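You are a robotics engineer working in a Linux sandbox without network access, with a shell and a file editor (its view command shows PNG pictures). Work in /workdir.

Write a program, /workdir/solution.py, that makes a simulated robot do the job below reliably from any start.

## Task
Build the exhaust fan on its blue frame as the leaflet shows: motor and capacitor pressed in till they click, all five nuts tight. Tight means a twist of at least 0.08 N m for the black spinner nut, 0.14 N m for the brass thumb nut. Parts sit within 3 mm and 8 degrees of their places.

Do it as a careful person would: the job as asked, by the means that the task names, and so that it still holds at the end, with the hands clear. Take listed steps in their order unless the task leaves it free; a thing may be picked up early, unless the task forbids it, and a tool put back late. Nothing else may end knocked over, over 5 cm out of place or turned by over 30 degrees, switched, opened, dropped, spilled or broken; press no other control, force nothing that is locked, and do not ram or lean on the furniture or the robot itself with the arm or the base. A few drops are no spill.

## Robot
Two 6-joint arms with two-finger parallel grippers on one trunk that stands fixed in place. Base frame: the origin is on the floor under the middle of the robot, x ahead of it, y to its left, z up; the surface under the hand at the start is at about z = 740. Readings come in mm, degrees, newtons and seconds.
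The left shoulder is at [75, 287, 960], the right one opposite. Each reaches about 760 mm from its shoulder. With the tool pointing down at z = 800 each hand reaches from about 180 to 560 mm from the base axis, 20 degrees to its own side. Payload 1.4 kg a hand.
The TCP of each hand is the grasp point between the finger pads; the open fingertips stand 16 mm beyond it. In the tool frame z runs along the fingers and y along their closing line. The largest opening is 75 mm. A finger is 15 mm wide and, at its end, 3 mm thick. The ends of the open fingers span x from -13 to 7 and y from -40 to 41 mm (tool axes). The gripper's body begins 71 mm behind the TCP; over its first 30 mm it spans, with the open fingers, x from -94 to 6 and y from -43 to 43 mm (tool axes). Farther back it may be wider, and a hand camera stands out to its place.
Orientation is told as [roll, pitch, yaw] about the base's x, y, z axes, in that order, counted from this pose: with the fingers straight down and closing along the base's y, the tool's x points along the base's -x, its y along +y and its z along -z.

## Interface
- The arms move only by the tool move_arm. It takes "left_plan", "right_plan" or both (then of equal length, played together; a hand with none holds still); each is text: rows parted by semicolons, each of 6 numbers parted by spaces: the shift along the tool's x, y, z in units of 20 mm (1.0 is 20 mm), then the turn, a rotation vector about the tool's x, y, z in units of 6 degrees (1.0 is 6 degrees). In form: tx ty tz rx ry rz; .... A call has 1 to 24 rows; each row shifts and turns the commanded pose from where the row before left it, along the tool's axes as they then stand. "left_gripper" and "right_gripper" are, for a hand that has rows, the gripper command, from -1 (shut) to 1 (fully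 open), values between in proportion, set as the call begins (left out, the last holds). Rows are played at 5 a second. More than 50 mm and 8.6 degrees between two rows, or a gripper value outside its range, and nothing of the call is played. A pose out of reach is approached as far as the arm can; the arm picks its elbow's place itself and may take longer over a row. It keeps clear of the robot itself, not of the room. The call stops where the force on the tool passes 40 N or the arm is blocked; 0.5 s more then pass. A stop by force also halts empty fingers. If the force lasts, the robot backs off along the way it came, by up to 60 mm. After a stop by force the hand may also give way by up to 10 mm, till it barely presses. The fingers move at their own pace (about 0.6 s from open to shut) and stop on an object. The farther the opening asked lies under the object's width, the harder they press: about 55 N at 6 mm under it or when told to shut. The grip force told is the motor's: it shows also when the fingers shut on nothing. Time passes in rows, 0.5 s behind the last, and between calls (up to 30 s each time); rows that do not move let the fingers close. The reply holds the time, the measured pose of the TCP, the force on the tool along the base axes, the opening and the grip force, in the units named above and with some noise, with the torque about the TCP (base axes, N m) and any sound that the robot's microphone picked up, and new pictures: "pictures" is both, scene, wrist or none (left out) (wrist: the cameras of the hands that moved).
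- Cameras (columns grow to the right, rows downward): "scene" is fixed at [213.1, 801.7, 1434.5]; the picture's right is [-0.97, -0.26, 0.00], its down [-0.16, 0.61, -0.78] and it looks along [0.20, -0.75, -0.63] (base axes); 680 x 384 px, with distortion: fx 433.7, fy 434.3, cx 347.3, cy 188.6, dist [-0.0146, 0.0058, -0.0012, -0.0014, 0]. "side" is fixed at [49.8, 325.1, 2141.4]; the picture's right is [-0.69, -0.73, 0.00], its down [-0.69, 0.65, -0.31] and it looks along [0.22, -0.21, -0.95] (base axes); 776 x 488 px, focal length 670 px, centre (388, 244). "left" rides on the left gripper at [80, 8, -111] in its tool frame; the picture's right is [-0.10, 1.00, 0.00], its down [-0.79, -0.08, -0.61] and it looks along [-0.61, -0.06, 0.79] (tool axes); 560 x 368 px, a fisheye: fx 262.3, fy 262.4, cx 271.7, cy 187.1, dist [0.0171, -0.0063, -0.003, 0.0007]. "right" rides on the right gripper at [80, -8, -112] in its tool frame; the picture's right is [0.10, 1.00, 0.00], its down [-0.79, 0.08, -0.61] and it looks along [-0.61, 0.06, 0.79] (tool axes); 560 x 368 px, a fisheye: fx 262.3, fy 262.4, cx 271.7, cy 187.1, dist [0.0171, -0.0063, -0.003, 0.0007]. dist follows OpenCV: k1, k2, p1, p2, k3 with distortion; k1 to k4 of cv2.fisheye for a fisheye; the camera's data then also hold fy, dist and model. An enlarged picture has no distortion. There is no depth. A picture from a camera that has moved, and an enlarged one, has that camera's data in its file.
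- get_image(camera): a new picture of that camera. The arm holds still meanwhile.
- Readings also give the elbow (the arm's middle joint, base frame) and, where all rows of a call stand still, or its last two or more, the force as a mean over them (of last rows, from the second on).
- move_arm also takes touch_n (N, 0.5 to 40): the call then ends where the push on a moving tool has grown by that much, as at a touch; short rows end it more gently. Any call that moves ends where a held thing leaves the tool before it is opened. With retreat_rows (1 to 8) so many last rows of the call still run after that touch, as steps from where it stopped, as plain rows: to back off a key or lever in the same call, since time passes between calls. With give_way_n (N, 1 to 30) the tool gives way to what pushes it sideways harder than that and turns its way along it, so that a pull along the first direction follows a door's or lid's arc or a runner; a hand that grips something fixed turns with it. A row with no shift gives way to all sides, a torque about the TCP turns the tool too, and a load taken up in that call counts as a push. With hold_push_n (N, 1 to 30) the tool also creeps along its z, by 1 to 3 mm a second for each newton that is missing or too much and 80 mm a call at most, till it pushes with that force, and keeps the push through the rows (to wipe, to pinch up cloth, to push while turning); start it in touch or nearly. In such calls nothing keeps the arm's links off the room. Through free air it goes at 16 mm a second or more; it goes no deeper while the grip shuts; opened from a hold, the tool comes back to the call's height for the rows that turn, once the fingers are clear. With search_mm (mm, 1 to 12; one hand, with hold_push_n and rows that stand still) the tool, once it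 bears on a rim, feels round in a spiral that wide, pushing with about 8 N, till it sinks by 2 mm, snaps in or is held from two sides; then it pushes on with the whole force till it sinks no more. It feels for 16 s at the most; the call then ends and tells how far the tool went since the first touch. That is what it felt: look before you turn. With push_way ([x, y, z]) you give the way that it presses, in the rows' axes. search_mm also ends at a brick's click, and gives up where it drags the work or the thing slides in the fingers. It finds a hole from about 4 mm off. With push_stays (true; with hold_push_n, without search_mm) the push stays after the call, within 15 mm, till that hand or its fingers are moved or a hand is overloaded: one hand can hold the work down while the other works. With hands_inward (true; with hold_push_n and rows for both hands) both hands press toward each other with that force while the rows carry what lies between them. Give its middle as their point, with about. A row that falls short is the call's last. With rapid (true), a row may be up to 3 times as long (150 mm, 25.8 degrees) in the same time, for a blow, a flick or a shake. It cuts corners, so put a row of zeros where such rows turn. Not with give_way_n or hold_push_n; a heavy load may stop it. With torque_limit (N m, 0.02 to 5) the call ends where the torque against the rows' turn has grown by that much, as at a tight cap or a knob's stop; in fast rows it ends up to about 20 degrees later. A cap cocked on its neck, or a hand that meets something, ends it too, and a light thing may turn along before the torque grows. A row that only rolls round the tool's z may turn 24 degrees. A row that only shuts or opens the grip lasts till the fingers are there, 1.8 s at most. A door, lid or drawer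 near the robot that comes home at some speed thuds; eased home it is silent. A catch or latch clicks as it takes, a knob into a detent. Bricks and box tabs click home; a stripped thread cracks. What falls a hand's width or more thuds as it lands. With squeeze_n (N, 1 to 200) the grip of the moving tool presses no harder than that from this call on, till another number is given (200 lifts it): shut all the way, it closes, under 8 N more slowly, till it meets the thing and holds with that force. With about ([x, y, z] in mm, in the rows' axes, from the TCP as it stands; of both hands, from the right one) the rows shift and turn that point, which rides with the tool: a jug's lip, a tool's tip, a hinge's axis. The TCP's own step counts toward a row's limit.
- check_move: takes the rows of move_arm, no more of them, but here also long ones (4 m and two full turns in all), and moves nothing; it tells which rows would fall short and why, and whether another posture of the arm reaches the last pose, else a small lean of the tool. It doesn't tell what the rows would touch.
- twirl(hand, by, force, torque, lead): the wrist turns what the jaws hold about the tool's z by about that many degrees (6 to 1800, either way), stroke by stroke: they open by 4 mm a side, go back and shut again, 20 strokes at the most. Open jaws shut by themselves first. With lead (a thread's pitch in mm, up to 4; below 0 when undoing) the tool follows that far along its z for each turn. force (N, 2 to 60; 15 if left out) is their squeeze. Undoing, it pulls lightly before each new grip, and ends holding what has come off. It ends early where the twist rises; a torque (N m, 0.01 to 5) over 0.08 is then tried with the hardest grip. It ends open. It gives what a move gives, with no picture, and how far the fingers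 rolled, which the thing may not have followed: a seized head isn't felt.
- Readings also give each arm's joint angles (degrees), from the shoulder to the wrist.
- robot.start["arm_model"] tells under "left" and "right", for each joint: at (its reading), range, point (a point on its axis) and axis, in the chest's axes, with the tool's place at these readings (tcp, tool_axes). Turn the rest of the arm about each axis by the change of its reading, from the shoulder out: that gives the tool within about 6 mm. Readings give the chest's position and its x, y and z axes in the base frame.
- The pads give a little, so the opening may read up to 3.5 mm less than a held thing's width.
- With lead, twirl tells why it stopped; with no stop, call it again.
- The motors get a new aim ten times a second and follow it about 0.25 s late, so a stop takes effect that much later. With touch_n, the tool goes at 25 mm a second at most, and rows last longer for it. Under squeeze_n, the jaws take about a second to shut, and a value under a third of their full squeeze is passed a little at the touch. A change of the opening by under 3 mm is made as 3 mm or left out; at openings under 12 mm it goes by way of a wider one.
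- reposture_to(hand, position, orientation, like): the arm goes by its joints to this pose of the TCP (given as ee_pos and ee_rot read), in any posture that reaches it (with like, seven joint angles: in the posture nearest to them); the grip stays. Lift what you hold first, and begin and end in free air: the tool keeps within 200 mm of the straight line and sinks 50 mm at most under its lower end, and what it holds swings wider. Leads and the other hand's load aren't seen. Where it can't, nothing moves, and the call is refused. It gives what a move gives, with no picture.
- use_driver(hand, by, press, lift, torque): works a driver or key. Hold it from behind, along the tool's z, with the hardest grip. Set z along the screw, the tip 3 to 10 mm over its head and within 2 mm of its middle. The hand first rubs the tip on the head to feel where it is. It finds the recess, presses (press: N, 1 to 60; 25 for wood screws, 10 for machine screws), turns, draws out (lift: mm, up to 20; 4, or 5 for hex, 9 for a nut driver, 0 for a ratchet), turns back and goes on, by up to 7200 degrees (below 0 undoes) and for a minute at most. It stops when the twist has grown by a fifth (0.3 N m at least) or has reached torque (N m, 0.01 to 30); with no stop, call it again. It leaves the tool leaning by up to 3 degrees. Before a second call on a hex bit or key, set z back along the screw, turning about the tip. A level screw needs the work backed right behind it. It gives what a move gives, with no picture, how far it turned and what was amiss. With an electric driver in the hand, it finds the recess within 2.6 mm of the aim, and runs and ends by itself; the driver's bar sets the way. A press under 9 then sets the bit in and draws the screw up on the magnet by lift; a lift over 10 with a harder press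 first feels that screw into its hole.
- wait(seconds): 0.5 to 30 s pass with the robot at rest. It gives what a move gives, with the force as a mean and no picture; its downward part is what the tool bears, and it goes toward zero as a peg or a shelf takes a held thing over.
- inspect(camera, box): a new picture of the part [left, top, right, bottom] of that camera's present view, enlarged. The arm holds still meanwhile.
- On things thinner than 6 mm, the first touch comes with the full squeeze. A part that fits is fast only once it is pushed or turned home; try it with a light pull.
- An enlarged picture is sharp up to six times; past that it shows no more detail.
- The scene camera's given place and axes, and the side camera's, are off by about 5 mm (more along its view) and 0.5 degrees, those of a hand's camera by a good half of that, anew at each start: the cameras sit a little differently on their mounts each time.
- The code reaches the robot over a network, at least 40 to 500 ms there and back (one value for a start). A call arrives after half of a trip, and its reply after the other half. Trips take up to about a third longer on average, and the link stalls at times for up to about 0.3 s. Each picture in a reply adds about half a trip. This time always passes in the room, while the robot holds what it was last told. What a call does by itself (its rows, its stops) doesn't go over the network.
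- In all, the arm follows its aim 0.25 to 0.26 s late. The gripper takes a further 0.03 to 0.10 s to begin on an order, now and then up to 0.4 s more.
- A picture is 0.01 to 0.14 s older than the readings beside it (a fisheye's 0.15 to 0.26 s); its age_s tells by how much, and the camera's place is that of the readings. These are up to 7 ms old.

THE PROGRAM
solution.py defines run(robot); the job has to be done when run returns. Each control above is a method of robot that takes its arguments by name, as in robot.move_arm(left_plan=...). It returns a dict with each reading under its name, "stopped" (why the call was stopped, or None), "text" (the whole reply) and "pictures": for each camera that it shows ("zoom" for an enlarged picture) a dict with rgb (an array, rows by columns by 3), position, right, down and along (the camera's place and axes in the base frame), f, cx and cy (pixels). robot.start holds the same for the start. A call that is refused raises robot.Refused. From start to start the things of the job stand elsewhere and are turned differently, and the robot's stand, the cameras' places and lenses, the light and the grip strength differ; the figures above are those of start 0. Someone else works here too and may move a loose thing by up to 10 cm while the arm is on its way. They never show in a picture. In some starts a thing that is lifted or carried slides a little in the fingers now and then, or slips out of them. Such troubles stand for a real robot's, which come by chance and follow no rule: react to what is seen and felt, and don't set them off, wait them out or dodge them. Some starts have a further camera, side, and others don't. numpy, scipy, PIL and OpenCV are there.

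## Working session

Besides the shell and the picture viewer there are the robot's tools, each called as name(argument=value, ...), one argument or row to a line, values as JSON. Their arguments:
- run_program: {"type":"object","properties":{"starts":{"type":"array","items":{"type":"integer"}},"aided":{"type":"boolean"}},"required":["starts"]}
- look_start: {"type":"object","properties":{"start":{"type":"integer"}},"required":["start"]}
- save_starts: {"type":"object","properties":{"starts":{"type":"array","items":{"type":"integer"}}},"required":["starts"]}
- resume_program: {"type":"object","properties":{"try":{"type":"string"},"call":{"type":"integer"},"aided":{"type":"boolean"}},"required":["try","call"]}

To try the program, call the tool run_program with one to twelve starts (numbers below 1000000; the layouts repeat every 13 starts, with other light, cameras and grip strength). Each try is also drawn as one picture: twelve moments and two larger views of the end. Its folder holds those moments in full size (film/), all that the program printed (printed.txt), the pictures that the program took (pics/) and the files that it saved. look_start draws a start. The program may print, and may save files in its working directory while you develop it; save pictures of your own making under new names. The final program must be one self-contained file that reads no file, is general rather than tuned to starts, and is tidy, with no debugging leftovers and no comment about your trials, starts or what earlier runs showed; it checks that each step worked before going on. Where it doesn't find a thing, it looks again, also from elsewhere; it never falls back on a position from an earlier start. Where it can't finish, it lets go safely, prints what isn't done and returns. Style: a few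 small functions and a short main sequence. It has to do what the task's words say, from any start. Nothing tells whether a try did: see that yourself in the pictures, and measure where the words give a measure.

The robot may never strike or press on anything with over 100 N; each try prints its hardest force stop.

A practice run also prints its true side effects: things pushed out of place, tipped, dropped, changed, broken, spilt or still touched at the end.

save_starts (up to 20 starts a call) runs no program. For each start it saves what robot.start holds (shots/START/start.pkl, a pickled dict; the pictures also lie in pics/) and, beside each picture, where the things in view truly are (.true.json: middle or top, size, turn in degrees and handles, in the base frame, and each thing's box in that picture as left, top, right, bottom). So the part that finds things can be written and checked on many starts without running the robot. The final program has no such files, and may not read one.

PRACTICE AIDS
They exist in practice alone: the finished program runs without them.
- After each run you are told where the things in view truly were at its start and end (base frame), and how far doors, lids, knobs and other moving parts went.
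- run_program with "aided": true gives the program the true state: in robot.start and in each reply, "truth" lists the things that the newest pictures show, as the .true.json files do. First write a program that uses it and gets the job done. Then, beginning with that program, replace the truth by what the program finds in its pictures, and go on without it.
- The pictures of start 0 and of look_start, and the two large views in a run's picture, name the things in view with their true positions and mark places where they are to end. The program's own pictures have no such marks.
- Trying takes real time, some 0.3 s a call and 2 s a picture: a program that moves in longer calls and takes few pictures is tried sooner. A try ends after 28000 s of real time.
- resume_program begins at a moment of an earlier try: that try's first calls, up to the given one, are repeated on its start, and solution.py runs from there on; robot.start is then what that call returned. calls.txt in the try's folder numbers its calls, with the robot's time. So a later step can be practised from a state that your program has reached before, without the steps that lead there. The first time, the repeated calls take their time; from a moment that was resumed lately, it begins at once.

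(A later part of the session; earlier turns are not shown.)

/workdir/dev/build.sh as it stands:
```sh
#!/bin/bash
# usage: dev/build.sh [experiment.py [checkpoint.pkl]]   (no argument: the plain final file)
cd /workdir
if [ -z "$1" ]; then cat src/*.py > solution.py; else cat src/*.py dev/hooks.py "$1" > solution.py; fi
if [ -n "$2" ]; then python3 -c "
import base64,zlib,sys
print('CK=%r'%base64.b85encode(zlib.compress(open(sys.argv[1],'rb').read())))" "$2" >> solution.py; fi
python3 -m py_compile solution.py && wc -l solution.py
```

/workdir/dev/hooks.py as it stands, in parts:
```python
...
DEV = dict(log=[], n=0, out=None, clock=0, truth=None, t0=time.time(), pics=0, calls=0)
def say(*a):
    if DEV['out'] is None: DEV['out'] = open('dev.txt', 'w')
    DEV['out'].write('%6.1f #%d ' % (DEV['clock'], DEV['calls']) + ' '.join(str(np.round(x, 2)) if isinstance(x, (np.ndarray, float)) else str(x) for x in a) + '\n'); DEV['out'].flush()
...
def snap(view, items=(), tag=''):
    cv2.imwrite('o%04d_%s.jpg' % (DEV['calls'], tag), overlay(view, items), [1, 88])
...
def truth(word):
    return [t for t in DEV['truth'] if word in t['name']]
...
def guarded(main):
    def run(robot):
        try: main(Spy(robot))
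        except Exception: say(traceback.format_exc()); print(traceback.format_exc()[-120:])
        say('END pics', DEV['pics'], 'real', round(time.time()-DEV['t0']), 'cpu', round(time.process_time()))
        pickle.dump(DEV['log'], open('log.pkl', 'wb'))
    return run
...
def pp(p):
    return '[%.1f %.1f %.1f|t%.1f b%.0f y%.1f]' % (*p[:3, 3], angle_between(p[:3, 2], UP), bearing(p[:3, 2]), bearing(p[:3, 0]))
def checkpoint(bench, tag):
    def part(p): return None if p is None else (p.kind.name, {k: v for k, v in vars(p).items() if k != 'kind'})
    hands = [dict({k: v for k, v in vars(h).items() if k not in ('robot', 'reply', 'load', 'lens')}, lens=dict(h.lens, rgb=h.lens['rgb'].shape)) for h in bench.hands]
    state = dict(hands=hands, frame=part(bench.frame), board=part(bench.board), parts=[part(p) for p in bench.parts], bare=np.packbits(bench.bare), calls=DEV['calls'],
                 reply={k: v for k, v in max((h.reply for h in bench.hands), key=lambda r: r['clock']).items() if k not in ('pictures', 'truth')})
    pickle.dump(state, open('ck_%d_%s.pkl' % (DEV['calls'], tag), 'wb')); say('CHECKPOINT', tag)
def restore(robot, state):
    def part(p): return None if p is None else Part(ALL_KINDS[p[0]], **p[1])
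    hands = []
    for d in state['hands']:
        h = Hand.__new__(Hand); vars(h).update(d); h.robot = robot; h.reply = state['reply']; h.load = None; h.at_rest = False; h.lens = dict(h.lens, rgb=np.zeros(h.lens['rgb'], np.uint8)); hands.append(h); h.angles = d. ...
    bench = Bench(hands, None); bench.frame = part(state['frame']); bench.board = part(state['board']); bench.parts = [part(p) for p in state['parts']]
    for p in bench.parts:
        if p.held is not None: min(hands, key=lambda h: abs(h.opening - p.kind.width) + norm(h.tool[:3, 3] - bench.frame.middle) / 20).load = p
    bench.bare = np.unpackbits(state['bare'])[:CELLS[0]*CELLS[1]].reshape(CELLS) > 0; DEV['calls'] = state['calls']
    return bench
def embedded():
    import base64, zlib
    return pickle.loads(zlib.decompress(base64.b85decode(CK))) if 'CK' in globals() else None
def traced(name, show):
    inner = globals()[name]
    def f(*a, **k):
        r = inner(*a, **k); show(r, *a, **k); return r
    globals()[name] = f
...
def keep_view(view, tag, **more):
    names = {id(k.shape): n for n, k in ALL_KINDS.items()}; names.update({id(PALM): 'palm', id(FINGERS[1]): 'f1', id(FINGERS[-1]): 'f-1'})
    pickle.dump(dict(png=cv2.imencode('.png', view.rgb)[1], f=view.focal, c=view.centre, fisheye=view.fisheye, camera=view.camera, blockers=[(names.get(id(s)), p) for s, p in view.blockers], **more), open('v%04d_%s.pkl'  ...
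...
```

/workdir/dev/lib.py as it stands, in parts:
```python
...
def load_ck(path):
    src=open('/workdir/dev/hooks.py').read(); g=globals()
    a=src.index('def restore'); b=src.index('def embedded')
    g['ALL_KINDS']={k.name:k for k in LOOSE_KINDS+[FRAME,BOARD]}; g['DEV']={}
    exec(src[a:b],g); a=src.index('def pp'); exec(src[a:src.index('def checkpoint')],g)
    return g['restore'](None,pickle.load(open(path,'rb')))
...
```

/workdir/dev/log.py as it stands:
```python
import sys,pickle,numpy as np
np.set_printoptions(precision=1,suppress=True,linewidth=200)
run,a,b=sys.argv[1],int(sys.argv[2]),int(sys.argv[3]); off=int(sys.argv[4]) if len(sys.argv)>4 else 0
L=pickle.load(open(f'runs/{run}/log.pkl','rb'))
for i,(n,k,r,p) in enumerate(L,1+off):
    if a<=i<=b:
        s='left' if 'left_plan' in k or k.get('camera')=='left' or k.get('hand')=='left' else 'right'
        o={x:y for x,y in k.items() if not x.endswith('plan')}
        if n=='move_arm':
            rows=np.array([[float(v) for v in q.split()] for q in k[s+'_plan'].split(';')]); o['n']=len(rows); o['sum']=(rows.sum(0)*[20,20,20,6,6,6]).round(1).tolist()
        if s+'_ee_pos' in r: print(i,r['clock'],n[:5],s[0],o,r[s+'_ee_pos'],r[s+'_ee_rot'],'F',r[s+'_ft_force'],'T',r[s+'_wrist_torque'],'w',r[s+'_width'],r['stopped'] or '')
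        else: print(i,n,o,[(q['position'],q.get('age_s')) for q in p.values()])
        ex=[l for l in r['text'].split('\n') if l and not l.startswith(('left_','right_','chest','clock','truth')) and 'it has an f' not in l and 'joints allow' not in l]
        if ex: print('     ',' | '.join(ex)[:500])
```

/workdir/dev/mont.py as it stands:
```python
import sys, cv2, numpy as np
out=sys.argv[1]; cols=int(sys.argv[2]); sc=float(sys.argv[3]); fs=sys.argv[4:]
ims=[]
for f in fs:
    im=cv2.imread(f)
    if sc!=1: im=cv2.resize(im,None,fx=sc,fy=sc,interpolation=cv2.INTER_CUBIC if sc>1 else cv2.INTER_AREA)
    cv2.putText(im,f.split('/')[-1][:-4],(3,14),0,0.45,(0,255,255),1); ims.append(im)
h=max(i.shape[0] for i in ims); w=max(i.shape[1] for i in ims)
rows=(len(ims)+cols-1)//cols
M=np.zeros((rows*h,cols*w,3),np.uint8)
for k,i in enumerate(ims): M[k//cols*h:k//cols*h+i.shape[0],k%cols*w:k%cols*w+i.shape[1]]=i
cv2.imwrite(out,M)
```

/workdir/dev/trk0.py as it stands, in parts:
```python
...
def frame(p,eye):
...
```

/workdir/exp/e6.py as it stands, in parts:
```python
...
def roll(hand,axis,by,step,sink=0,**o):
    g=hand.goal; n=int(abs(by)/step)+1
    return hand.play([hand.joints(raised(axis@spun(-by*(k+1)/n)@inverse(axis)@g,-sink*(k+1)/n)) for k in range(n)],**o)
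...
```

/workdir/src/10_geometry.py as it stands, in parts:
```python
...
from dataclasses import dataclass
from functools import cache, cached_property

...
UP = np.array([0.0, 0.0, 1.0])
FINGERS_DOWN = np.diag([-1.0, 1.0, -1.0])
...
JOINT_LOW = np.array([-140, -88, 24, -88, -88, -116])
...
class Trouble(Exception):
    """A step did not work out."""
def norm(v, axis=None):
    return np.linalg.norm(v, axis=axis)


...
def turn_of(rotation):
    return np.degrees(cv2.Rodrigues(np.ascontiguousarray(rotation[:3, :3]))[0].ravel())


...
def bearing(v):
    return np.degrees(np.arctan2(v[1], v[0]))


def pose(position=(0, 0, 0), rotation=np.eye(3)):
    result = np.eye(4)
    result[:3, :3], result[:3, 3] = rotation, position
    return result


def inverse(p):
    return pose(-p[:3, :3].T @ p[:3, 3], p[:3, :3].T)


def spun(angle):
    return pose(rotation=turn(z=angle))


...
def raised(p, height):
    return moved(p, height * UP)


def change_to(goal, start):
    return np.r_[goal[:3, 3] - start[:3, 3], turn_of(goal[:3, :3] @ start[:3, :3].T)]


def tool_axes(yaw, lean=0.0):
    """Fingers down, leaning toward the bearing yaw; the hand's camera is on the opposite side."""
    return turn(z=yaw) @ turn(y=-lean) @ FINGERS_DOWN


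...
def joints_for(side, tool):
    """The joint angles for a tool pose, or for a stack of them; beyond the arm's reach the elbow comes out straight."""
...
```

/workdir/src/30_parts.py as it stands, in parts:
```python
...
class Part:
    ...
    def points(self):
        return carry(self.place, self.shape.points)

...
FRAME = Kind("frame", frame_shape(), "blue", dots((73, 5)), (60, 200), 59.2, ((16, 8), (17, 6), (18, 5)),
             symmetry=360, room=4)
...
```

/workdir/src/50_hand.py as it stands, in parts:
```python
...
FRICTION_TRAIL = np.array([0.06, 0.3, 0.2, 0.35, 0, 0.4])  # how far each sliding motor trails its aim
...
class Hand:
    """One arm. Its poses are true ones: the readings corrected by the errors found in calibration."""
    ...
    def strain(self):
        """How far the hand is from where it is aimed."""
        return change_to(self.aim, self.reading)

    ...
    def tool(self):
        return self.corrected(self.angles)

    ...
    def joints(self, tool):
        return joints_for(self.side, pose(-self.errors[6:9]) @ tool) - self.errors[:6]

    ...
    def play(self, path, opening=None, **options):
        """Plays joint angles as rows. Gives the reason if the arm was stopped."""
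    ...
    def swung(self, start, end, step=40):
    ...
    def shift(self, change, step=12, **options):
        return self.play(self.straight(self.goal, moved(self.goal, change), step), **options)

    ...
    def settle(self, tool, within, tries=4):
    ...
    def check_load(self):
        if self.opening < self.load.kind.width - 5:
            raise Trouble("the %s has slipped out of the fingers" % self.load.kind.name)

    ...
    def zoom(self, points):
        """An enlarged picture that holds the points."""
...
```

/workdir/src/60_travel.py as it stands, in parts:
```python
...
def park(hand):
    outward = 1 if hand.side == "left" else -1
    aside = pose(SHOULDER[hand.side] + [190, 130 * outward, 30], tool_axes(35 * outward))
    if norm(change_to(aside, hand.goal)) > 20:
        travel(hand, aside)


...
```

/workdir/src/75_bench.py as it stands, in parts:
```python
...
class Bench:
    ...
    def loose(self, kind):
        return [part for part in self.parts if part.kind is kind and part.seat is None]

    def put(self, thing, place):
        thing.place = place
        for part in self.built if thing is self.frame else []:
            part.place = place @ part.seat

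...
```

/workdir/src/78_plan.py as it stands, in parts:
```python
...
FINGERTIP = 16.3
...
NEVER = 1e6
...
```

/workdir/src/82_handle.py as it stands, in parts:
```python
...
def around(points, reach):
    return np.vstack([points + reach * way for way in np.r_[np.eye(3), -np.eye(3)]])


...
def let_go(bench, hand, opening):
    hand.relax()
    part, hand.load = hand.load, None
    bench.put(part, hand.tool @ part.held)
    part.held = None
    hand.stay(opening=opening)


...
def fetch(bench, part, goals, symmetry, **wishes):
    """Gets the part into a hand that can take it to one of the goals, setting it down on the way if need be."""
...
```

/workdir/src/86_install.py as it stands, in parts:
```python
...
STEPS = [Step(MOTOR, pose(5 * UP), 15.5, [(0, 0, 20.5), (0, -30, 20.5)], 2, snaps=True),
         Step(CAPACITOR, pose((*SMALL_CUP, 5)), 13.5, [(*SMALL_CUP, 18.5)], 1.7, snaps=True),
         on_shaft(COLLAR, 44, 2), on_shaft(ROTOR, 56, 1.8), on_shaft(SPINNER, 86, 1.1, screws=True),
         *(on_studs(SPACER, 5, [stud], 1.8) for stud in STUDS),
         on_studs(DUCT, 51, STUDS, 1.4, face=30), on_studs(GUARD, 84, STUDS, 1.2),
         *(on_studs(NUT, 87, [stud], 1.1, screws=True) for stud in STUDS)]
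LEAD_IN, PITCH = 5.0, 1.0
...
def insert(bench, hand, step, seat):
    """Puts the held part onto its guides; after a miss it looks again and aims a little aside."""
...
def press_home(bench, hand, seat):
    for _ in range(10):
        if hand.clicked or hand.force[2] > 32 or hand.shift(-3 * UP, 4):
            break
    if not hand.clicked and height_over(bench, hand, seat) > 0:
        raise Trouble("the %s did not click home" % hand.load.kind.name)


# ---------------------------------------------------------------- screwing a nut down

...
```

```bash
cd /workdir && python3 - <<'EOF'
p='/workdir/src/86_install.py'; s=open(p).read()
s=s[:s.index('# ---------------------------------------------------------------- screwing a nut down')].rstrip('\n')+'\n'
open(p,'w').write(s)
p='/workdir/src/10_geometry.py'; s=open(p).read()
s=s.replace('from functools import cache, cached_property','from functools import cache, cached_property, partial')
open(p,'w').write(s)
EOF
cat > src/88_screw.py <<'EOF'


# ---------------------------------------------------------------- screwing a nut down

ROLL = 110  # a stroke runs from this angle before the middle of the wrist's roll to as far beyond
SNUG, TIGHT, FIRM = 0.15, 0.32, 0.25  # N m: the rise that ends a stroke; readings that show a nut to be tight
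NUT_IN_FINGERS = pose((0, 0, FINGERTIP + 4.5), FINGERS_DOWN)


def mid_roll(hand, place):
    """The nut's pose, spun to where the wrist that holds it is at the middle of its roll."""
    for _ in range(3):
        place = place @ spun(hand.joints(place @ inverse(hand.load.held))[5])
    return place


def rolled(hand, middle):
    return -bearing((inverse(middle) @ hand.tool @ hand.load.held)[:, 0])


def roll_pose(hand, middle, angle):
    return middle @ spun(-angle) @ inverse(hand.load.held)


def sweep(hand, middle, start, end, speed, **options):
    """Sets the grip and rolls about the nut's axis, by speed degrees a row."""
    angles = np.linspace(start, end, int(abs(end - start) / speed) + 2)
    path = np.array([hand.joints(roll_pose(hand, middle, angle)) for angle in angles])
    rows = path[1:] + FRICTION_TRAIL * np.tanh(np.diff(path, axis=0) / 0.1)
    return hand.play([joints_for(hand.side, hand.aim), *rows], rapid=True, **options)


def swing_back(hand, place):
    """Opens the fingers and takes them back to the start of a stroke, centred on the nut. Gives the roll's middle."""
    hand.load.held = NUT_IN_FINGERS
    middle = mid_roll(hand, place)
    sweep(hand, middle, rolled(hand, middle), -ROLL, 20, opening=hand.load.kind.width + 17)
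    aim = hand.aim
    hand.settle(roll_pose(hand, middle, rolled(hand, middle)), 2.5, 2)
    hand.aim = aim  # the correction then stays in the strokes that follow
    return middle


def proves_tight(hand, middle):
    """Turns on in small steps while the twist is watched; at worst the frame turns along."""
    for angle in range(-ROLL, 20 - ROLL, 4):
        sweep(hand, raised(middle, -2), angle, angle + 4, 2.1, opening=0)
        hand.check_load()
        if hand.twist > TIGHT:
            return True
    return hand.twist > FIRM


def screw_down(bench, hand, step, seat):
    foot = pose((*(hand.tool @ hand.load.held)[:2, 3], (bench.frame.place @ seat)[2, 3]))
    middle, to_go, snug = mid_roll(hand, raised(foot, step.stall)), 360 * step.stall / PITCH, False
    for _ in range(int(to_go / (2 * ROLL)) + 8):
        if snug and proves_tight(hand, middle):
            return
        start = rolled(hand, middle)
        snug = sweep(hand, middle, start, ROLL, 16 if to_go > 400 else 6, opening=0, torque_limit=SNUG)
        hand.check_load()
        to_go -= rolled(hand, middle) - start
        middle = swing_back(hand, raised(foot, max(to_go, 0) * PITCH / 360))
    raise Trouble("the %s does not get tight" % step.kind.name)


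# ---------------------------------------------------------------- one step of the leaflet

def awkwardness(bench, step, hand, tools):
    """Costs for grips that turn the camera from the frame, and for those that cannot roll all round a nut."""
    behind = ((bench.frame.place[:3, 3] - tools[..., :3, 3]) * tools[..., :3, 0])[..., :2].sum(-1)
    stiff = (tools[..., 2, 2] > -0.999) | (hand.joints(tools)[..., 2].min(-1, keepdims=True) < JOINT_LOW[2] + 4)
    return 0.04 * np.maximum(behind + 30, 0) + NEVER * step.screws * stiff


def install(bench, step):
    part = min(bench.loose(step.kind), key=lambda part: norm(part.middle - bench.frame.middle))
    goal = bench.frame.place @ step.seat
    plan = fetch(bench, part, [goal], step.kind.symmetry, rise=step.entry + 20, dislike=partial(awkwardness, bench, step))
    hand, seat = plan.hand, step.seat @ inverse(goal) @ plan.goal
    hand.clicked = False
    insert(bench, hand, step, seat)
    if step.snaps:
        press_home(bench, hand, seat)
    if step.screws:
        screw_down(bench, hand, step, seat)
    let_go(bench, hand, plan.opening)
    part.seat = seat
    bench.put(bench.frame, bench.frame.place)
    hand.shift(45 * UP)
    follow_frame(bench, hand, [hand.zoom(around(bench.frame.points[::5], 15))], 20, 21)
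EOF
python3 - <<'EOF'
p='/workdir/dev/hooks.py'; s=open(p).read()
s=s.replace("h.at_rest = False;","h.at_rest = False; h.clicked = False;")
s+='''
def rel(bench, hand, seat):
    p = inverse(bench.frame.place @ seat) @ hand.tool @ hand.load.held
    return 'rel %s %s F %s strain %s w %.1f' % (p[:3, 3].round(1), turn_of(p).round(1), hand.force, hand.strain[:3].round(1), hand.opening)
def brief(*words):
    return [(t['centre'], t['yaw'], t['tilt']) for w in words for t in (truth(w) if DEV['truth'] else []) if w == 'frame' or t['centre'][2] > 765]
_lower = lower
def lower(bench, hand, step, seat):
    say('  READY', step.kind.name, rel(bench, hand, seat)); r = _lower(bench, hand, step, seat); say('  LOWER', 'in' if r else 'MISS', rel(bench, hand, seat), 'clicked' * hand.clicked); return r
_follow = follow_frame
def follow_frame(bench, hand, views, *a):
    old = bench.frame.place
    try: r = _follow(bench, hand, views, *a)
    except Trouble:
        keep_view(views[0], 'frame', frame=old); snap(views[0], [(FRAME.shape, old)], 'lost'); raise
    say('  frame share %.2f' % r, 'moved', change_to(bench.frame.place, old).round(1), pp(bench.frame.place), brief('frame'))
    if r < 0.55: keep_view(views[0], 'frame', frame=old)
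    if DEV.get('snaps', 1):
        for k, v in enumerate(views): snap(v, [(FRAME.shape, bench.frame.place)], 'frame%d' % k)
    return r
traced('press_home', lambda r, bench, hand, seat: say('  PRESSED', hand.clicked, rel(bench, hand, seat)))
def show_sweep(r, hand, middle, start, end, speed, **o):
    if end > start: p = inverse(middle) @ hand.tool @ hand.load.held; say('    sweep %.0f->%.0f v%.0f' % (start, rolled(hand, middle), speed), p[:3, 3].round(1), 'Tz', hand.twist, 'w', hand.opening, 'STOP' * bool(r), hand.reply.get('heard') or '')
traced('sweep', show_sweep)
traced('install', lambda r, bench, step: say('INSTALLED', step.kind.name, brief(step.kind.name.split()[0], 'frame')))
'''
open(p,'w').write(s)
EOF
cat > exp/e8.py <<'EOF'
def main(robot):
    bench=restore(robot,embedded())
    for k in range(len(bench.built),len(STEPS)):
        install(bench,STEPS[k]); checkpoint(bench,'s%d'%k)
        if k==8: break
run=guarded(main)
EOF
dev/build.sh exp/e8.py runs/020_start0/ck_348_rotor.pkl
```

```text
1807 solution.py
```

resume_program(
  try="020_start0",
  call=348,
  aided=true,
)

```text
start 0: the program ran to its end; ended at 828 s after 228 calls; force stops 0; side effects: none; picture: runs/028_start0/film.png
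truly, at the start (base frame, mm): blue exhaust fan frame middle [466.0, 63.0, 791.0], turned -93.0 degrees; yellow shaft collar middle [451.0, -110.0, 746.0], turned -125.0 degrees; small red rotor middle [282.0, 52.0, 755.0], turned -121.0 degrees; cream duct ring middle [375.0, 307.0, 756.0], turned -96.0 degrees; small black guard middle [557.0, 255.0, 759.0], turned 178.0 degrees; long spacer middle [368.0, -85.0, 786.0], turned 90.0 degrees; long spacer middle [368.0, -135.0, 786.0], turned 90.0 degrees; long spacer middle [368.0, -185.0, 786.0], turned 90.0 degrees; long spacer middle [368.0, -235.0, 786.0], turned 90.0 degrees; small grey motor middle [569.0, -94.0, 762.0], turned -175.0 degrees; small round capacitor middle [447.0, -293.0, 750.0], turned -71.0 degrees; black spinner nut middle [346.0, -288.0, 749.0], turned -7.0 degrees; brass thumb nut middle [238.0, -323.0, 747.0], turned 77.0 degrees; brass thumb nut middle [490.0, -210.0, 747.0], turned 107.0 degrees; brass thumb nut middle [286.0, -319.0, 747.0], turned -39.0 degrees; brass thumb nut middle [213.0, -138.0, 747.0], turned -171.0 degrees
truly, at the end (base frame, mm): blue exhaust fan frame middle [299.0, 54.0, 791.0], turned -5.0 degrees; yellow shaft collar middle [299.0, 55.0, 791.0], turned 6.0 degrees; small red rotor middle [299.0, 56.0, 812.0], turned 33.0 degrees; cream duct ring middle [375.0, 307.0, 756.0], turned -96.0 degrees; small black guard middle [557.0, 255.0, 759.0], turned 178.0 degrees; long spacer middle [227.0, -6.0, 784.0], turned 64.0 degrees; long spacer middle [239.0, 126.0, 784.0], turned 75.0 degrees; long spacer middle [359.0, -18.0, 784.0], turned 66.0 degrees; long spacer middle [371.0, 114.0, 784.0], turned 67.0 degrees; small grey motor middle [299.0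, 49.0, 792.0], turned -5.0 degrees; small round capacitor middle [352.0, 49.0, 767.0], turned -143.0 degrees; black spinner nut middle [299.0, 54.0, 836.0], turned 35.0 degrees; brass thumb nut middle [238.0, -323.0, 747.0], turned 77.0 degrees; brass thumb nut middle [490.0, -210.0, 747.0], turned 107.0 degrees; brass thumb nut middle [286.0, -319.0, 747.0], turned -39.0 degrees; brass thumb nut middle [213.0, -138.0, 747.0], turned -171.0 degrees
truly, parts that move: brown spares box lid flap turns from 90 (shut) to 0 (open) degrees: 0 at the start, 0 to 0 on the way, 0 at the end; brown spares box lid turns from 90 (shut) to 0 (open) degrees: 0 at the start, 0 to 0 on the way, 0 at the end; brown spares box left lid wing turns from 90 (shut) to 0 (open) degrees: 0 at the start, 0 to 0 on the way, 0 at the end
```

```bash
cd /workdir; ls runs/028_start0/ck*; grep -vE "examine|load share|sink " runs/028_start0/dev.txt | cut -c1-200
```

```text
runs/028_start0/ck_408_s4.pkl
runs/028_start0/ck_442_s5.pkl
runs/028_start0/ck_479_s6.pkl
runs/028_start0/ck_520_s7.pkl
runs/028_start0/ck_576_s8.pkl
   0.0 #348 PLAN spinner nut right final [340.7 -285.8 740.0|t0.0 b0 y-7.0] -> [302.0 53.7 828.1|t0.1 b168 y40.1] w 25.8 lean 0 -> 0 j [ -6.  25. 131.  23.   0.  80.] [49. 39. 82. 57.  0. 89.]
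 494.2 #362   picked spinner nut width 24.6 force [ 2.6  0.1 -3.4] held [ 0.05  0.   20.46] nominal [ 0.   0.  19.3]
 501.1 #367   frame share 0.83 moved [-0.4 -2.  -1.9 -0.1  0.1  0. ] [301.7 51.7 740.2|t0.1 b54 y0.1] [([308.0, 51.0, 791.0], 0.0, 0)]
 504.6 #372   frame share 0.81 moved [-1.2  1.2 -0.2 -0.  -0.   0.2] [300.4 52.9 740.1|t0.1 b57 y0.3] [([308.0, 51.0, 791.0], 0.0, 0)]
 507.5 #375   READY spinner nut rel [ 0.3  0.1 13.7] [ 0.2 -0.  -0.2] F [-1.2  0.4  3.1] strain [ 0.4  0.4 -2.3] w 24.6
 509.1 #376   LOWER in rel [0.2 0.7 5.8] [ 0.4  0.3 -0.2] F [3.4 3.4 9. ] strain [ 1.3 -0.3 -3.6] w 24.6 
 510.1 #377     sweep 95->108 v16 [ 1.2 -0.   0.8] Tz 0.06 w 24.6  
 519.9 #379     sweep -109->110 v16 [-1.9  1.2 -1.4] Tz 0.11 w 25.0  
 528.9 #381     sweep -109->109 v16 [-0.4  4.  -1.7] Tz 0.06 w 25.0  
 539.9 #383     sweep -109->110 v16 [ 0.2  4.1 -0.4] Tz 0.12 w 25.0  
 550.2 #385     sweep -109->109 v16 [-0.5  4.  -0. ] Tz 0.09 w 25.0  
 560.4 #387     sweep -109->109 v16 [-2.1  6.2  0.1] Tz 0.11 w 25.0  
 569.8 #389     sweep -109->109 v16 [-0.2  5.6  1.2] Tz 0.09 w 25.0  
 578.8 #391     sweep -109->108 v16 [-3.2  5.   1.5] Tz 0.08 w 25.0  
 588.6 #393     sweep -109->109 v16 [-0.8  5.1  1.6] Tz 0.04 w 25.0  
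 598.0 #395     sweep -109->108 v16 [-3.3  4.2  1.9] Tz 0.08 w 25.0  
 614.5 #399 STOPPED move_arm stopped in row 9 (right hand): the torque grew by the amount asked; the commanded pose is now the measured one
 614.5 #399     sweep -110->66 v6 [-5.2  8.4  1.1] Tz -0.25 w 25.0 STOP 
 620.7 #403     sweep -110->-108 v2 [-0.1  1.2  0.5] Tz 0.35 w 25.0  
 625.5 #408   frame share 0.85 moved [-6.2  3.5  1.9  0.2  0.  -5.3] [294.2 56.3 742.0|t0.1 b-33 y-5.0] [([299.0, 54.0, 791.0], -5.0, 0)]
 625.5 #408 INSTALLED spinner nut [([299.0, 54.0, 836.0], 35.0, 0), ([299.0, 54.0, 791.0], -5.0, 0)]
 625.5 #408 CHECKPOINT s4
 625.5 #408 PLAN spacer right final [362.7 -82.8 748.0|t0.0 b0 y90.0] -> [222.7 -3.7 747.1|t0.1 b-33 y65.0] w 14.0 lean 5 -> 5 j [ 39.  33.  99.  44.   4. -52.] [ 61.  28. 107.  39.   1.  -5.]
 641.3 #421   picked spacer width 12.2 force [ 0.1 -0.1 -3.4] held [ 6.19  0.   70.56] nominal [ 5.58  0.   70.06]
 646.4 #426   frame share 0.85 moved [-0.3 -2.3 -1.5 -0.   0.  -0.1] [293.9 54.0 740.5|t0.2 b-10 y-5.1] [([299.0, 54.0, 791.0], -5.0, 0)]
 649.0 #430   frame share 0.86 moved [-0.5  0.6  0.5 -0.   0.   0.1] [293.4 54.6 741.0|t0.2 b6 y-5.0] [([299.0, 54.0, 791.0], -5.0, 0)]
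 653.7 #435   READY spacer rel [ 0.2 -0.2 96.5] [-0.1  0.2 -0.3] F [0.5 0.6 2.6] strain [ 1.9  0.3 -1.4] w 12.2
 659.7 #437   LOWER in rel [-1.   0.4  0.4] [ 0.1  0.3 -0.3] F [-2.6 -1.1 12.7] strain [ 2.9  0.9 -4. ] w 12.2 
 664.8 #442   frame share 0.89 moved [-0.5  1.2  0.7  0.1 -0.2  0. ] [292.9 55.8 741.8|t0.1 b-78 y-5.0] [([299.0, 54.0, 791.0], -5.0, 0)]
 664.8 #442 INSTALLED spacer [([227.0, -6.0, 784.0], 64.0, 0), ([368.0, -135.0, 786.0], 90.0, 0), ([368.0, -185.0, 786.0], 90.0, 0), ([368.0, -235.0, 786.0], 90.0, 0), ([299.0, 54.0, 791.0], -5.0, 0)]
 664.8 #442 CHECKPOINT s5
 664.8 #442 PLAN spacer left final [362.7 -132.8 748.0|t0.0 b0 y90.0] -> [232.8 127.3 746.9|t0.1 b-78 y75.0] w 14.0 lean 20 -> 20 j [-55.  56.  59.  44.  -3.   5.] [-43.  -0. 144.  18. -12.  31.]
 688.3 #457   picked spacer width 12.8 force [-7.5 10.2 -1.1] held [21.11  0.   65.98] nominal [21.89  0.   66.44]
 694.6 #462   frame share 0.81 moved [-0.1 -0.2 -1.7 -0.2  0.3 -0.1] [292.8 55.6 740.0|t0.3 b18 y-5.1] [([299.0, 54.0, 791.0], -5.0, 0)]
 699.6 #469   frame share 0.83 moved [-0.2 -0.5  0.3 -0.1 -0.   0. ] [292.6 55.0 740.4|t0.3 b31 y-5.0] [([299.0, 54.0, 791.0], -5.0, 0)]
 702.5 #472   READY spacer rel [-0.3 -0.8 97.9] [ 0.  -0.1 -0.2] F [-0.6  1.7  3.1] strain [ 2.8 -4.2 -2.7] w 12.8
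 708.8 #474 STOPPED move_arm stopped in row 19 (left hand): the force on the tool changed by as much as was asked; the commanded pose now lies on the row's line, as far along as the tool got
 708.8 #474   LOWER in rel [-0.6  0.3  0.2] [0.1 0.2 0.1] F [-3.   2.2  2.2] strain [ 4.6 -3.5 -4.3] w 12.8 
 713.7 #479   frame share 0.84 moved [ 0.3 -0.6  0.8 -0.  -0.2  0. ] [292.9 54.4 741.1|t0.2 b57 y-5.0] [([299.0, 54.0, 791.0], -5.0, 0)]
 713.7 #479 INSTALLED spacer [([227.0, -6.0, 784.0], 64.0, 0), ([239.0, 126.0, 784.0], 75.0, 0), ([368.0, -185.0, 786.0], 90.0, 0), ([368.0, -235.0, 786.0], 90.0, 0), ([299.0, 54.0, 791.0], -5.0, 0)]
 713.7 #479 CHECKPOINT s6
 713.7 #479 PLAN spacer right final [362.7 -182.8 748.0|t0.0 b0 y90.0] -> [352.9 -17.1 746.2|t0.2 b57 y65.0] w 14.0 lean 10 -> 10 j [ 23.  21. 116.  37.   9. -67.] [ 44.  37.  91.  41.   4. -21.]
 735.2 #495   picked spacer width 12.2 force [-0.2  0.1 -3.6] held [12.42  0.   70.34] nominal [11.11  0.   69.33]
 740.3 #500   frame share 0.79 moved [-0.7  0.1 -0.3 -0.1  0.1  0.1] [292.2 54.5 740.8|t0.4 b55 y-4.9] [([299.0, 54.0, 791.0], -5.0, 0)]
 743.4 #505   frame share 0.83 moved [-0.3  0.1 -0.2 -0.1  0.   0.1] [292.0 54.6 740.6|t0.5 b58 y-4.9] [([299.0, 54.0, 791.0], -5.0, 0)]
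 750.1 #513   READY spacer rel [ 0.5 -0.5 95.6] [-0.1 -0.1 -0. ] F [ 5.3  4.8 -0.3] strain [ 3.7 -1.7  5.2] w 12.2
 756.1 #515   LOWER in rel [-0.8  0.2 -0.8] [-0.   0.1  0.1] F [-5.4 -4.9  3.8] strain [ 4.8 -0.2  1.4] w 12.2 
 761.6 #520   frame share 0.74 moved [ 0.6  1.4  0.1  0.2 -0.1 -0.2] [292.5 56.0 740.6|t0.3 b50 y-5.1] [([299.0, 54.0, 791.0], -5.0, 0)]
 761.6 #520 INSTALLED spacer [([227.0, -6.0, 784.0], 64.0, 0), ([239.0, 126.0, 784.0], 75.0, 0), ([359.0, -18.0, 784.0], 66.0, 0), ([368.0, -235.0, 786.0], 90.0, 0), ([299.0, 54.0, 791.0], -5.0, 0)]
 761.6 #520 CHECKPOINT s7
 761.6 #520 PLAN spacer left final [362.7 -232.8 748.0|t0.0 b0 y90.0] -> [364.2 115.9 745.1|t0.3 b50 y64.9] w 14.0 lean 40 -> 40 j [-59.  59.  59.  21.  -8.   9.] [-19.  23. 120.  25. -40.  73.]
 786.8 #536   picked spacer width 12.8 force [ 1.9 -1.2 -1. ] held [39.89 -0.   54.75] nominal [41.14 -0.   55.33]
 793.3 #541   frame share 0.57 moved [-0.9  1.3 -1.2  0.1  0.1 -0.2] [291.6 57.3 739.4|t0.4 b22 y-5.3] [([299.0, 54.0, 791.0], -5.0, 0)]
 797.5 #546   frame share 0.74 moved [ 0.6 -0.6 -1.6  0.3 -0.2  0. ] [292.2 56.7 737.8|t0.2 b-38 y-5.3] [([299.0, 54.0, 791.0], -5.0, 0)]
 806.0 #556   READY spacer rel [-0.7 -0.8 96.8] [-0.1  0.2 -0.1] F [ 4.9 -0.6  0.6] strain [ 1.7 -1.  -1.8] w 12.8
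 807.4 #557   LOWER MISS rel [-1.5  0.9 94.1] [-0.3  0.4  0.3] F [-4.3  2.7 12.9] strain [ 3.5 -1.1 -7.6] w 12.8 
 810.0 #561   frame share 0.77 moved [-0.2 -1.7  0.9  0.1 -0.1 -0.2] [292.0 55.0 738.7|t0.3 b-86 y-5.5] [([299.0, 54.0, 791.0], -5.0, 0)]
 816.9 #569   READY spacer rel [ 0.2 -0.8 96.4] [-0.3 -0.2 -0.3] F [ 6.3 -1.5 -0.5] strain [ 4.2 -2.6 -0.3] w 12.8
 822.9 #571   LOWER in rel [-2.5 -0.  -1.3] [-0.3  0.4  0. ] F [-4.1 -0.7  4.5] strain [ 5.2 -0.4 -3.4] w 12.8 
 827.7 #576   frame share 0.80 moved [ 0.5  0.9 -0.1  0.1 -0.   0.2] [292.5 55.9 738.6|t0.3 b-94 y-5.3] [([299.0, 54.0, 791.0], -5.0, 0)]
 827.7 #576 INSTALLED spacer [([227.0, -6.0, 784.0], 64.0, 0), ([239.0, 126.0, 784.0], 75.0, 0), ([359.0, -18.0, 784.0], 66.0, 0), ([371.0, 114.0, 784.0], 67.0, 0), ([299.0, 54.0, 791.0], -5.0, 0)]
 827.7 #576 CHECKPOINT s8
 827.7 #576 END pics 37 real 420 cpu 10
```

```bash
cd /workdir && cat > exp/e8.py <<'EOF'
def show_back(r, hand, place):
    hand.robot.get_image(camera=hand.side); t=truth('frame')[0]; nuts=[(u['centre'],u['yaw']) for u in truth('thumb') if u['centre'][2]>800]
    say('      back', (inverse(r)@hand.tool@hand.load.held)[:3,3].round(1), t['centre'], t['yaw'], nuts[-1:])
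traced('swing_back', show_back)
def main(robot):
    bench=restore(robot,embedded())
    for k in range(len(bench.built),len(STEPS)):
        install(bench,STEPS[k]); checkpoint(bench,'s%d'%k)
        if k==11: break
run=guarded(main)
EOF
dev/build.sh exp/e8.py runs/028_start0/ck_576_s8.pkl
```

```text
1811 solution.py
```

resume_program(
  try="028_start0",
  call=576,
  aided=true,
)

```text
start 0: the program ran to its end; ended at 834 s after 2 calls; force stops 0; side effects: none; picture: runs/029_start0/film.png
truly, at the start (base frame, mm): blue exhaust fan frame middle [466.0, 63.0, 791.0], turned -93.0 degrees; yellow shaft collar middle [451.0, -110.0, 746.0], turned -125.0 degrees; small red rotor middle [282.0, 52.0, 755.0], turned -121.0 degrees; cream duct ring middle [375.0, 307.0, 756.0], turned -96.0 degrees; small black guard middle [557.0, 255.0, 759.0], turned 178.0 degrees; long spacer middle [368.0, -85.0, 786.0], turned 90.0 degrees; long spacer middle [368.0, -135.0, 786.0], turned 90.0 degrees; long spacer middle [368.0, -185.0, 786.0], turned 90.0 degrees; long spacer middle [368.0, -235.0, 786.0], turned 90.0 degrees; small grey motor middle [569.0, -94.0, 762.0], turned -175.0 degrees; small round capacitor middle [447.0, -293.0, 750.0], turned -71.0 degrees; black spinner nut middle [346.0, -288.0, 749.0], turned -7.0 degrees; brass thumb nut middle [238.0, -323.0, 747.0], turned 77.0 degrees; brass thumb nut middle [490.0, -210.0, 747.0], turned 107.0 degrees; brass thumb nut middle [286.0, -319.0, 747.0], turned -39.0 degrees; brass thumb nut middle [213.0, -138.0, 747.0], turned -171.0 degrees
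truly, at the end (base frame, mm): blue exhaust fan frame middle [299.0, 54.0, 791.0], turned -5.0 degrees; yellow shaft collar middle [299.0, 55.0, 791.0], turned 6.0 degrees; small red rotor middle [299.0, 56.0, 812.0], turned 33.0 degrees; cream duct ring middle [375.0, 307.0, 756.0], turned -96.0 degrees; small black guard middle [557.0, 255.0, 759.0], turned 178.0 degrees; long spacer middle [227.0, -6.0, 784.0], turned 64.0 degrees; long spacer middle [239.0, 126.0, 784.0], turned 74.0 degrees; long spacer middle [359.0, -18.0, 784.0], turned 66.0 degrees; long spacer middle [345.0, 114.0, 752.0], turned 165.0 degrees; small grey motor middle [299.0, 49.0, 792.0], turned -5.0 degrees; small round capacitor middle [352.0, 49.0, 767.0], turned -143.0 degrees; black spinner nut middle [299.0, 54.0, 836.0], turned 35.0 degrees; brass thumb nut middle [238.0, -323.0, 747.0], turned 77.0 degrees; brass thumb nut middle [490.0, -210.0, 747.0], turned 107.0 degrees; brass thumb nut middle [286.0, -319.0, 747.0], turned -39.0 degrees; brass thumb nut middle [213.0, -138.0, 747.0], turned -171.0 degrees
truly, parts that move: brown spares box lid flap turns from 90 (shut) to 0 (open) degrees: 0 at the start, 0 to 0 on the way, 0 at the end; brown spares box lid turns from 90 (shut) to 0 (open) degrees: 0 at the start, 0 to 0 on the way, 0 at the end; brown spares box left lid wing turns from 90 (shut) to 0 (open) degrees: 0 at the start, 0 to 0 on the way, 0 at the end
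uble("something is in the way of the %s hand" % self.side)
<run_path>.Trouble: something is in the way of the left hand
```

```bash
cd /workdir && dev/build.sh exp/e8.py runs/028_start0/ck_520_s7.pkl
```

```text
1811 solution.py
```

resume_program(
  try="028_start0",
  call=520,
  aided=true,
)

```text
start 0: the program ran to its end; ended at 859 s after 85 calls; force stops 0; side effects: xf shroud is still touched; picture: runs/030_start0/film.png
truly, at the start (base frame, mm): blue exhaust fan frame middle [466.0, 63.0, 791.0], turned -93.0 degrees; yellow shaft collar middle [451.0, -110.0, 746.0], turned -125.0 degrees; small red rotor middle [282.0, 52.0, 755.0], turned -121.0 degrees; cream duct ring middle [375.0, 307.0, 756.0], turned -96.0 degrees; small black guard middle [557.0, 255.0, 759.0], turned 178.0 degrees; long spacer middle [368.0, -85.0, 786.0], turned 90.0 degrees; long spacer middle [368.0, -135.0, 786.0], turned 90.0 degrees; long spacer middle [368.0, -185.0, 786.0], turned 90.0 degrees; long spacer middle [368.0, -235.0, 786.0], turned 90.0 degrees; small grey motor middle [569.0, -94.0, 762.0], turned -175.0 degrees; small round capacitor middle [447.0, -293.0, 750.0], turned -71.0 degrees; black spinner nut middle [346.0, -288.0, 749.0], turned -7.0 degrees; brass thumb nut middle [238.0, -323.0, 747.0], turned 77.0 degrees; brass thumb nut middle [490.0, -210.0, 747.0], turned 107.0 degrees; brass thumb nut middle [286.0, -319.0, 747.0], turned -39.0 degrees; brass thumb nut middle [213.0, -138.0, 747.0], turned -171.0 degrees
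truly, at the end (base frame, mm): blue exhaust fan frame middle [299.0, 54.0, 791.0], turned -5.0 degrees; small red rotor middle [299.0, 56.0, 812.0], turned 33.0 degrees; cream duct ring middle [297.0, 54.0, 840.0], turned -96.0 degrees; small black guard middle [557.0, 255.0, 759.0], turned 178.0 degrees; long spacer middle [228.0, -6.0, 784.0], turned 64.0 degrees; long spacer middle [239.0, 126.0, 784.0], turned 74.0 degrees; long spacer middle [359.0, -18.0, 784.0], turned 66.0 degrees; long spacer middle [370.0, 114.0, 784.0], turned 74.0 degrees; small grey motor middle [299.0, 49.0, 792.0], turned -5.0 degrees; small round capacitor middle [352.0, 50.0, 767.0], turned -143.0 degrees; black spinner nut middle [299.0, 54.0, 836.0], turned 35.0 degrees; brass thumb nut middle [238.0, -323.0, 747.0], turned 77.0 degrees; brass thumb nut middle [490.0, -210.0, 747.0], turned 107.0 degrees; brass thumb nut middle [286.0, -319.0, 747.0], turned -39.0 degrees; brass thumb nut middle [213.0, -138.0, 747.0], turned -171.0 degrees; brown spares box left lid wing middle [286.0, -483.0, 741.0], turned to 0.0 degrees (shut 90.0, open 0.0)
truly, parts that move: brown spares box lid flap turns from 90 (shut) to 0 (open) degrees: 0 at the start, 0 to 0 on the way, 0 at the end; brown spares box lid turns from 90 (shut) to 0 (open) degrees: 0 at the start, 0 to 0 on the way, 0 at the end; brown spares box left lid wing turns from 90 (shut) to 0 (open) degrees: 0 at the start, 0 to 0 on the way, 0 at the end
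4, in follow_frame
    raise Trouble("the frame is not where it was")
<run_path>.Trouble: the frame is not where it was
```

```bash
cd /workdir && grep -vE "sink " runs/030_start0/dev.txt | cut -c1-200 | grep -v "^  " | tail -22; ls runs/030_start0/ | grep -E "^(o|v)" | tail -12
```

```text
 799.5 #548   load share 0.61 held [39.78  0.7  51.62] [ -54.34    8.57 -151.1 ] width 12.8
 799.5 #548   frame share 0.79 moved [-0.4 -0.9 -1.1  0.4 -0.1 -0.2] [291.9 56.9 738.1|t0.4 b-56 y-5.3] [([299.0, 54.0, 791.0], -5.0, 0)]
 804.8 #554   READY spacer rel [-0.6 -0.5 96.8] [-0.1  0.2  0.1] F [0.6 1.  1.5] strain [ 3.5 -2.2 -3.5] w 12.8
 810.8 #556   LOWER in rel [-2.6 -0.7  0.4] [-0.5  0.4  0.2] F [-0.2 -0.6  3.8] strain [ 4.4  0.2 -7.7] w 12.8 
 815.6 #561   frame share 0.79 moved [ 1.5 -0.4  0.8  0.  -0.3  0.2] [293.4 56.5 738.8|t0.4 b-110 y-5.1] [([299.0, 54.0, 791.0], -5.0, 0)]
 815.6 #561 INSTALLED spacer [([228.0, -6.0, 784.0], 64.0, 0), ([239.0, 126.0, 784.0], 74.0, 0), ([359.0, -18.0, 784.0], 66.0, 0), ([370.0, 114.0, 784.0], 74.0, 0), ([299.0, 54.0, 791.0], -5.0, 0)]
 815.6 #561 CHECKPOINT s8
 815.6 #561 PLAN duct left final [369.7 309.2 740.0|t0.0 b-0 y-96.0] -> [293.3 56.2 789.8|t0.4 b-110 y-95.1] w 19.0 lean 0 -> 0 j [ 12.  35. 106.  38.  -1.  18.] [-32.  22. 112.  44.  -1. -27.]
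 823.3 #566   examine duct mark 0.99 [364.1 311.3 737.1|t1.2 b-57 y-96.7] moved [-5.6  2.  -2.9  1.   0.6 -0.7]
 826.5 #570   examine duct mark 0.99 [363.9 311.0 737.1|t1.3 b-59 y-96.5] moved [-0.2 -0.3 -4.2  0.1  0.   0.2]
 831.8 #575   picked duct width 18.2 force [ 4.1  1.  -2.9] held [ -0.24 -70.5   43.81] nominal [  0.  -70.5  42.8]
 837.9 #580   load share 0.97 held [ -0.02 -70.64  43.85] [ 0.18  0.28 89.82] width 18.2
 837.9 #580   frame share 1.00 moved [-1.8 -0.3  0.2 -0.  -0.   0.1] [291.6 56.1 739.1|t0.3 b-113 y-5.0] [([299.0, 54.0, 791.0], -5.0, 0)]
 843.6 #587   load share 0.97 held [ -0.02 -70.59  43.88] [ 0.16  0.28 89.85] width 18.2
 843.6 #587   frame share 1.00 moved [-0.9 -2.   0.4 -0.   0.  -0.3] [290.7 54.1 739.4|t0.3 b-112 y-5.3] [([299.0, 54.0, 791.0], -5.0, 0)]
 852.1 #597   READY duct rel [ 1.5  1.1 20.7] [ 0.2 -0.2 -0.2] F [-3.4  2.5 -0.7] strain [ 4.1 -2.5 -3.9] w 18.2
 853.5 #598   LOWER MISS rel [ 1.7 -0.8 18.7] [-0.1 -0.4 -0.2] F [ 4.4 -1.8 17.5] strain [ 5.4 -2.8 -9.8] w 18.2 
 858.7 #605   load share 0.97 held [  0.29 -70.5   44.04] [ 0.28  0.62 89.97] width 18.2
 858.7 #605 Traceback (most recent call last):
<run_path>.Trouble: the frame is not where it was

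 858.7 #605 END pics 15 real 376 cpu 6
o0580_frame0.jpg
o0580_frame1.jpg
o0580_load.jpg
o0587_frame0.jpg
o0587_frame1.jpg
o0587_load.jpg
o0605_load.jpg
o0605_lost.jpg
v0526_ex.pkl
v0530_ex.pkl
v0548_load.pkl
v0605_frame.pkl
```

```bash
cd /workdir && python3 dev/mont.py v/m.png 2 0.7 runs/030_start0/o0587_frame0.jpg runs/030_start0/o0587_load.jpg runs/030_start0/o0605_load.jpg runs/030_start0/o0605_lost.jpg; python3 dev/log.py runs/030_start0 0 0 2>/dev/null; python3 dev/log.py 030_start0 586 598 520 | cut -c1-200
```

```text
586 inspect {'camera': 'left', 'box': [58, 11, 286, 240]} [(array([223.7, 136.2, 976.6]), 0.177)]
587 inspect {'camera': 'left', 'box': [16, 0, 306, 289]} [(array([223.7, 136.2, 976.6]), 0.194)]
588 845.0 move_ l {'n': 1, 'sum': [0.5, -0.5, 5.5, 0.1, 0.0, 0.3]} [302.8, 118.9, 862.8] [-1.5, -1.3, -5.4] F [2.6, -2.1, 0.6] T [0.12, 0.03, -0.01] w 18.2 
589 845.8 move_ l {'n': 1, 'sum': [-0.1, -0.9, 3.1, 0.1, 0.1, 0.3]} [303.0, 117.5, 860.5] [-1.5, -1.2, -5.6] F [-4.5, 2.9, 0.6] T [0.12, 0.02, 0.02] w 18.2 
590 846.6 move_ l {'n': 1, 'sum': [0.3, -0.6, 1.8, 0.1, 0.0, 0.3]} [303.9, 117.2, 858.8] [-1.5, -1.3, -5.6] F [-1.0, 1.6, 2.0] T [0.17, 0.02, 0.04] w 18.2 
591 847.4 move_ l {'n': 1, 'sum': [0.8, -0.4, 0.9, 0.1, 0.1, 0.3]} [302.9, 115.9, 858.4] [-1.8, -1.2, -5.7] F [0.8, 0.0, 0.3] T [0.12, 0.01, 0.03] w 18.2 
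592 848.1 move_ l {'n': 1, 'sum': [0.5, 0.1, 0.6, -0.1, 0.0, 0.2]} [302.1, 115.4, 857.8] [-1.8, -1.2, -6.2] F [1.1, -0.1, 1.9] T [0.14, 0.08, 0.07] w 18.2 
593 848.9 move_ l {'n': 1, 'sum': [0.1, 0.5, 0.3, -0.1, 0.0, -0.1]} [301.5, 116.0, 856.9] [-1.8, -1.2, -6.2] F [2.5, -1.4, 2.0] T [0.06, 0.08, 0.09] w 18.2 
594 849.7 move_ l {'n': 1, 'sum': [-0.4, 0.2, -0.2, -0.1, 0.0, -0.1]} [301.8, 116.2, 856.9] [-1.8, -1.2, -6.2] F [-3.3, 2.2, 0.1] T [0.08, 0.02, 0.08] w 18.2 
595 850.5 move_ l {'n': 1, 'sum': [-0.2, 0.2, -0.2, -0.1, 0.0, -0.1]} [301.8, 116.2, 856.9] [-1.8, -1.2, -6.2] F [-3.8, 1.1, -0.9] T [0.1, 0.0, 0.05] w 18.2 
596 851.3 move_ l {'n': 1, 'sum': [-0.2, 0.2, -0.2, -0.1, 0.0, -0.1]} [302.7, 116.7, 857.0] [-1.8, -1.2, -6.1] F [-2.1, 1.6, -0.5] T [0.06, 0.01, 0.01] w 18.2 
597 852.1 move_ l {'n': 1, 'sum': [0.1, 0.4, -0.1, -0.1, 0.0, -0.2]} [303.5, 115.6, 857.1] [-1.8, -1.3, -6.1] F [-3.4, 2.5, -0.7] T [0.04, 0.0, 0.02] w 18.2 
598 853.5 move_ l {'n': 4, 'sum': [0.3, 0.3, 8.2, 0.0, -0.0, 0.0]} [302.3, 115.9, 854.8] [-2.1, -1.1, -6.1] F [4.4, -1.8, 17.5] T [0.21, 0.04, 0.0] w 18.2 
```

View /workdir/v/m.png

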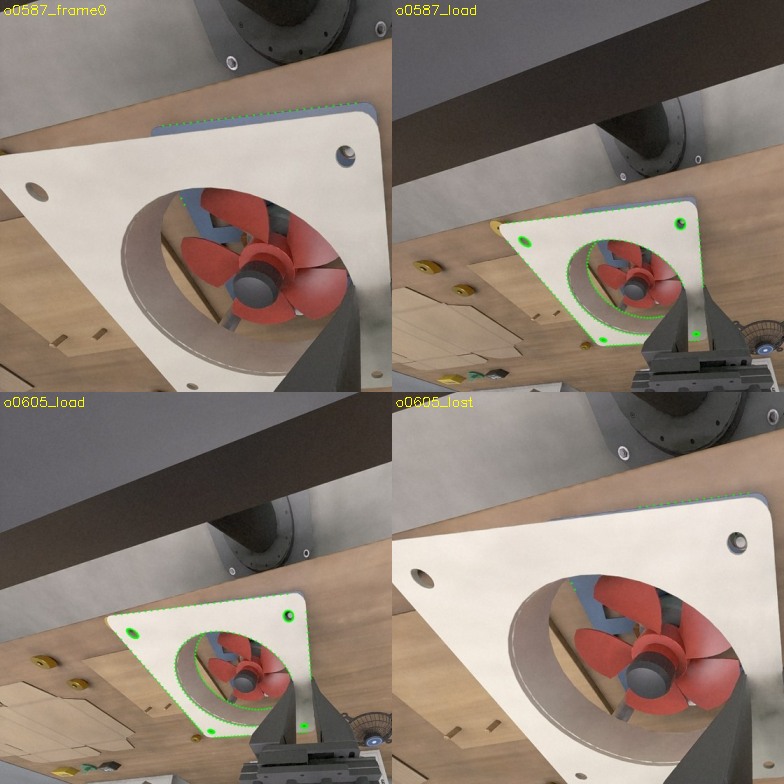

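```bash
cd /workdir
cat > exp/e7.py <<'EOF'
def main(robot):
    hand=Hand(robot,'right'); left=Hand(robot,'left'); park(left)
    for spot,yaw in (((330,20,860),50),((300,-120,860),-30)):
        base=pose(spot,tool_axes(yaw))
        hand.play(hand.swung(hand.goal,base),opening=25)
        for name,ups in (('slow',[4,8,7,6,5,4,3,2,1,0]),('mid',[8,8,6,4,2,0]),('fast',[8,8,4,0]),('one',[5,0]),('ease',[10,10,6,3,1,0,0])):
            E=[];Q=[]
            for k in range(7):
                hand.play([hand.joints(raised(base,u)) for u in ups]); E.append(change_to(hand.reading,base)); Q.append(joints_for('right',hand.reading)-hand.joints(base))
            E=np.array(E)[1:]; Q=np.array(Q)[1:]; say(name,'mean',E.mean(0)[:3],'sd',E.std(0)[:3],'q mean',Q.mean(0),'q sd',Q.std(0))
run=guarded(main)
EOF
dev/build.sh exp/e7.py
```

```text
1811 solution.py
```

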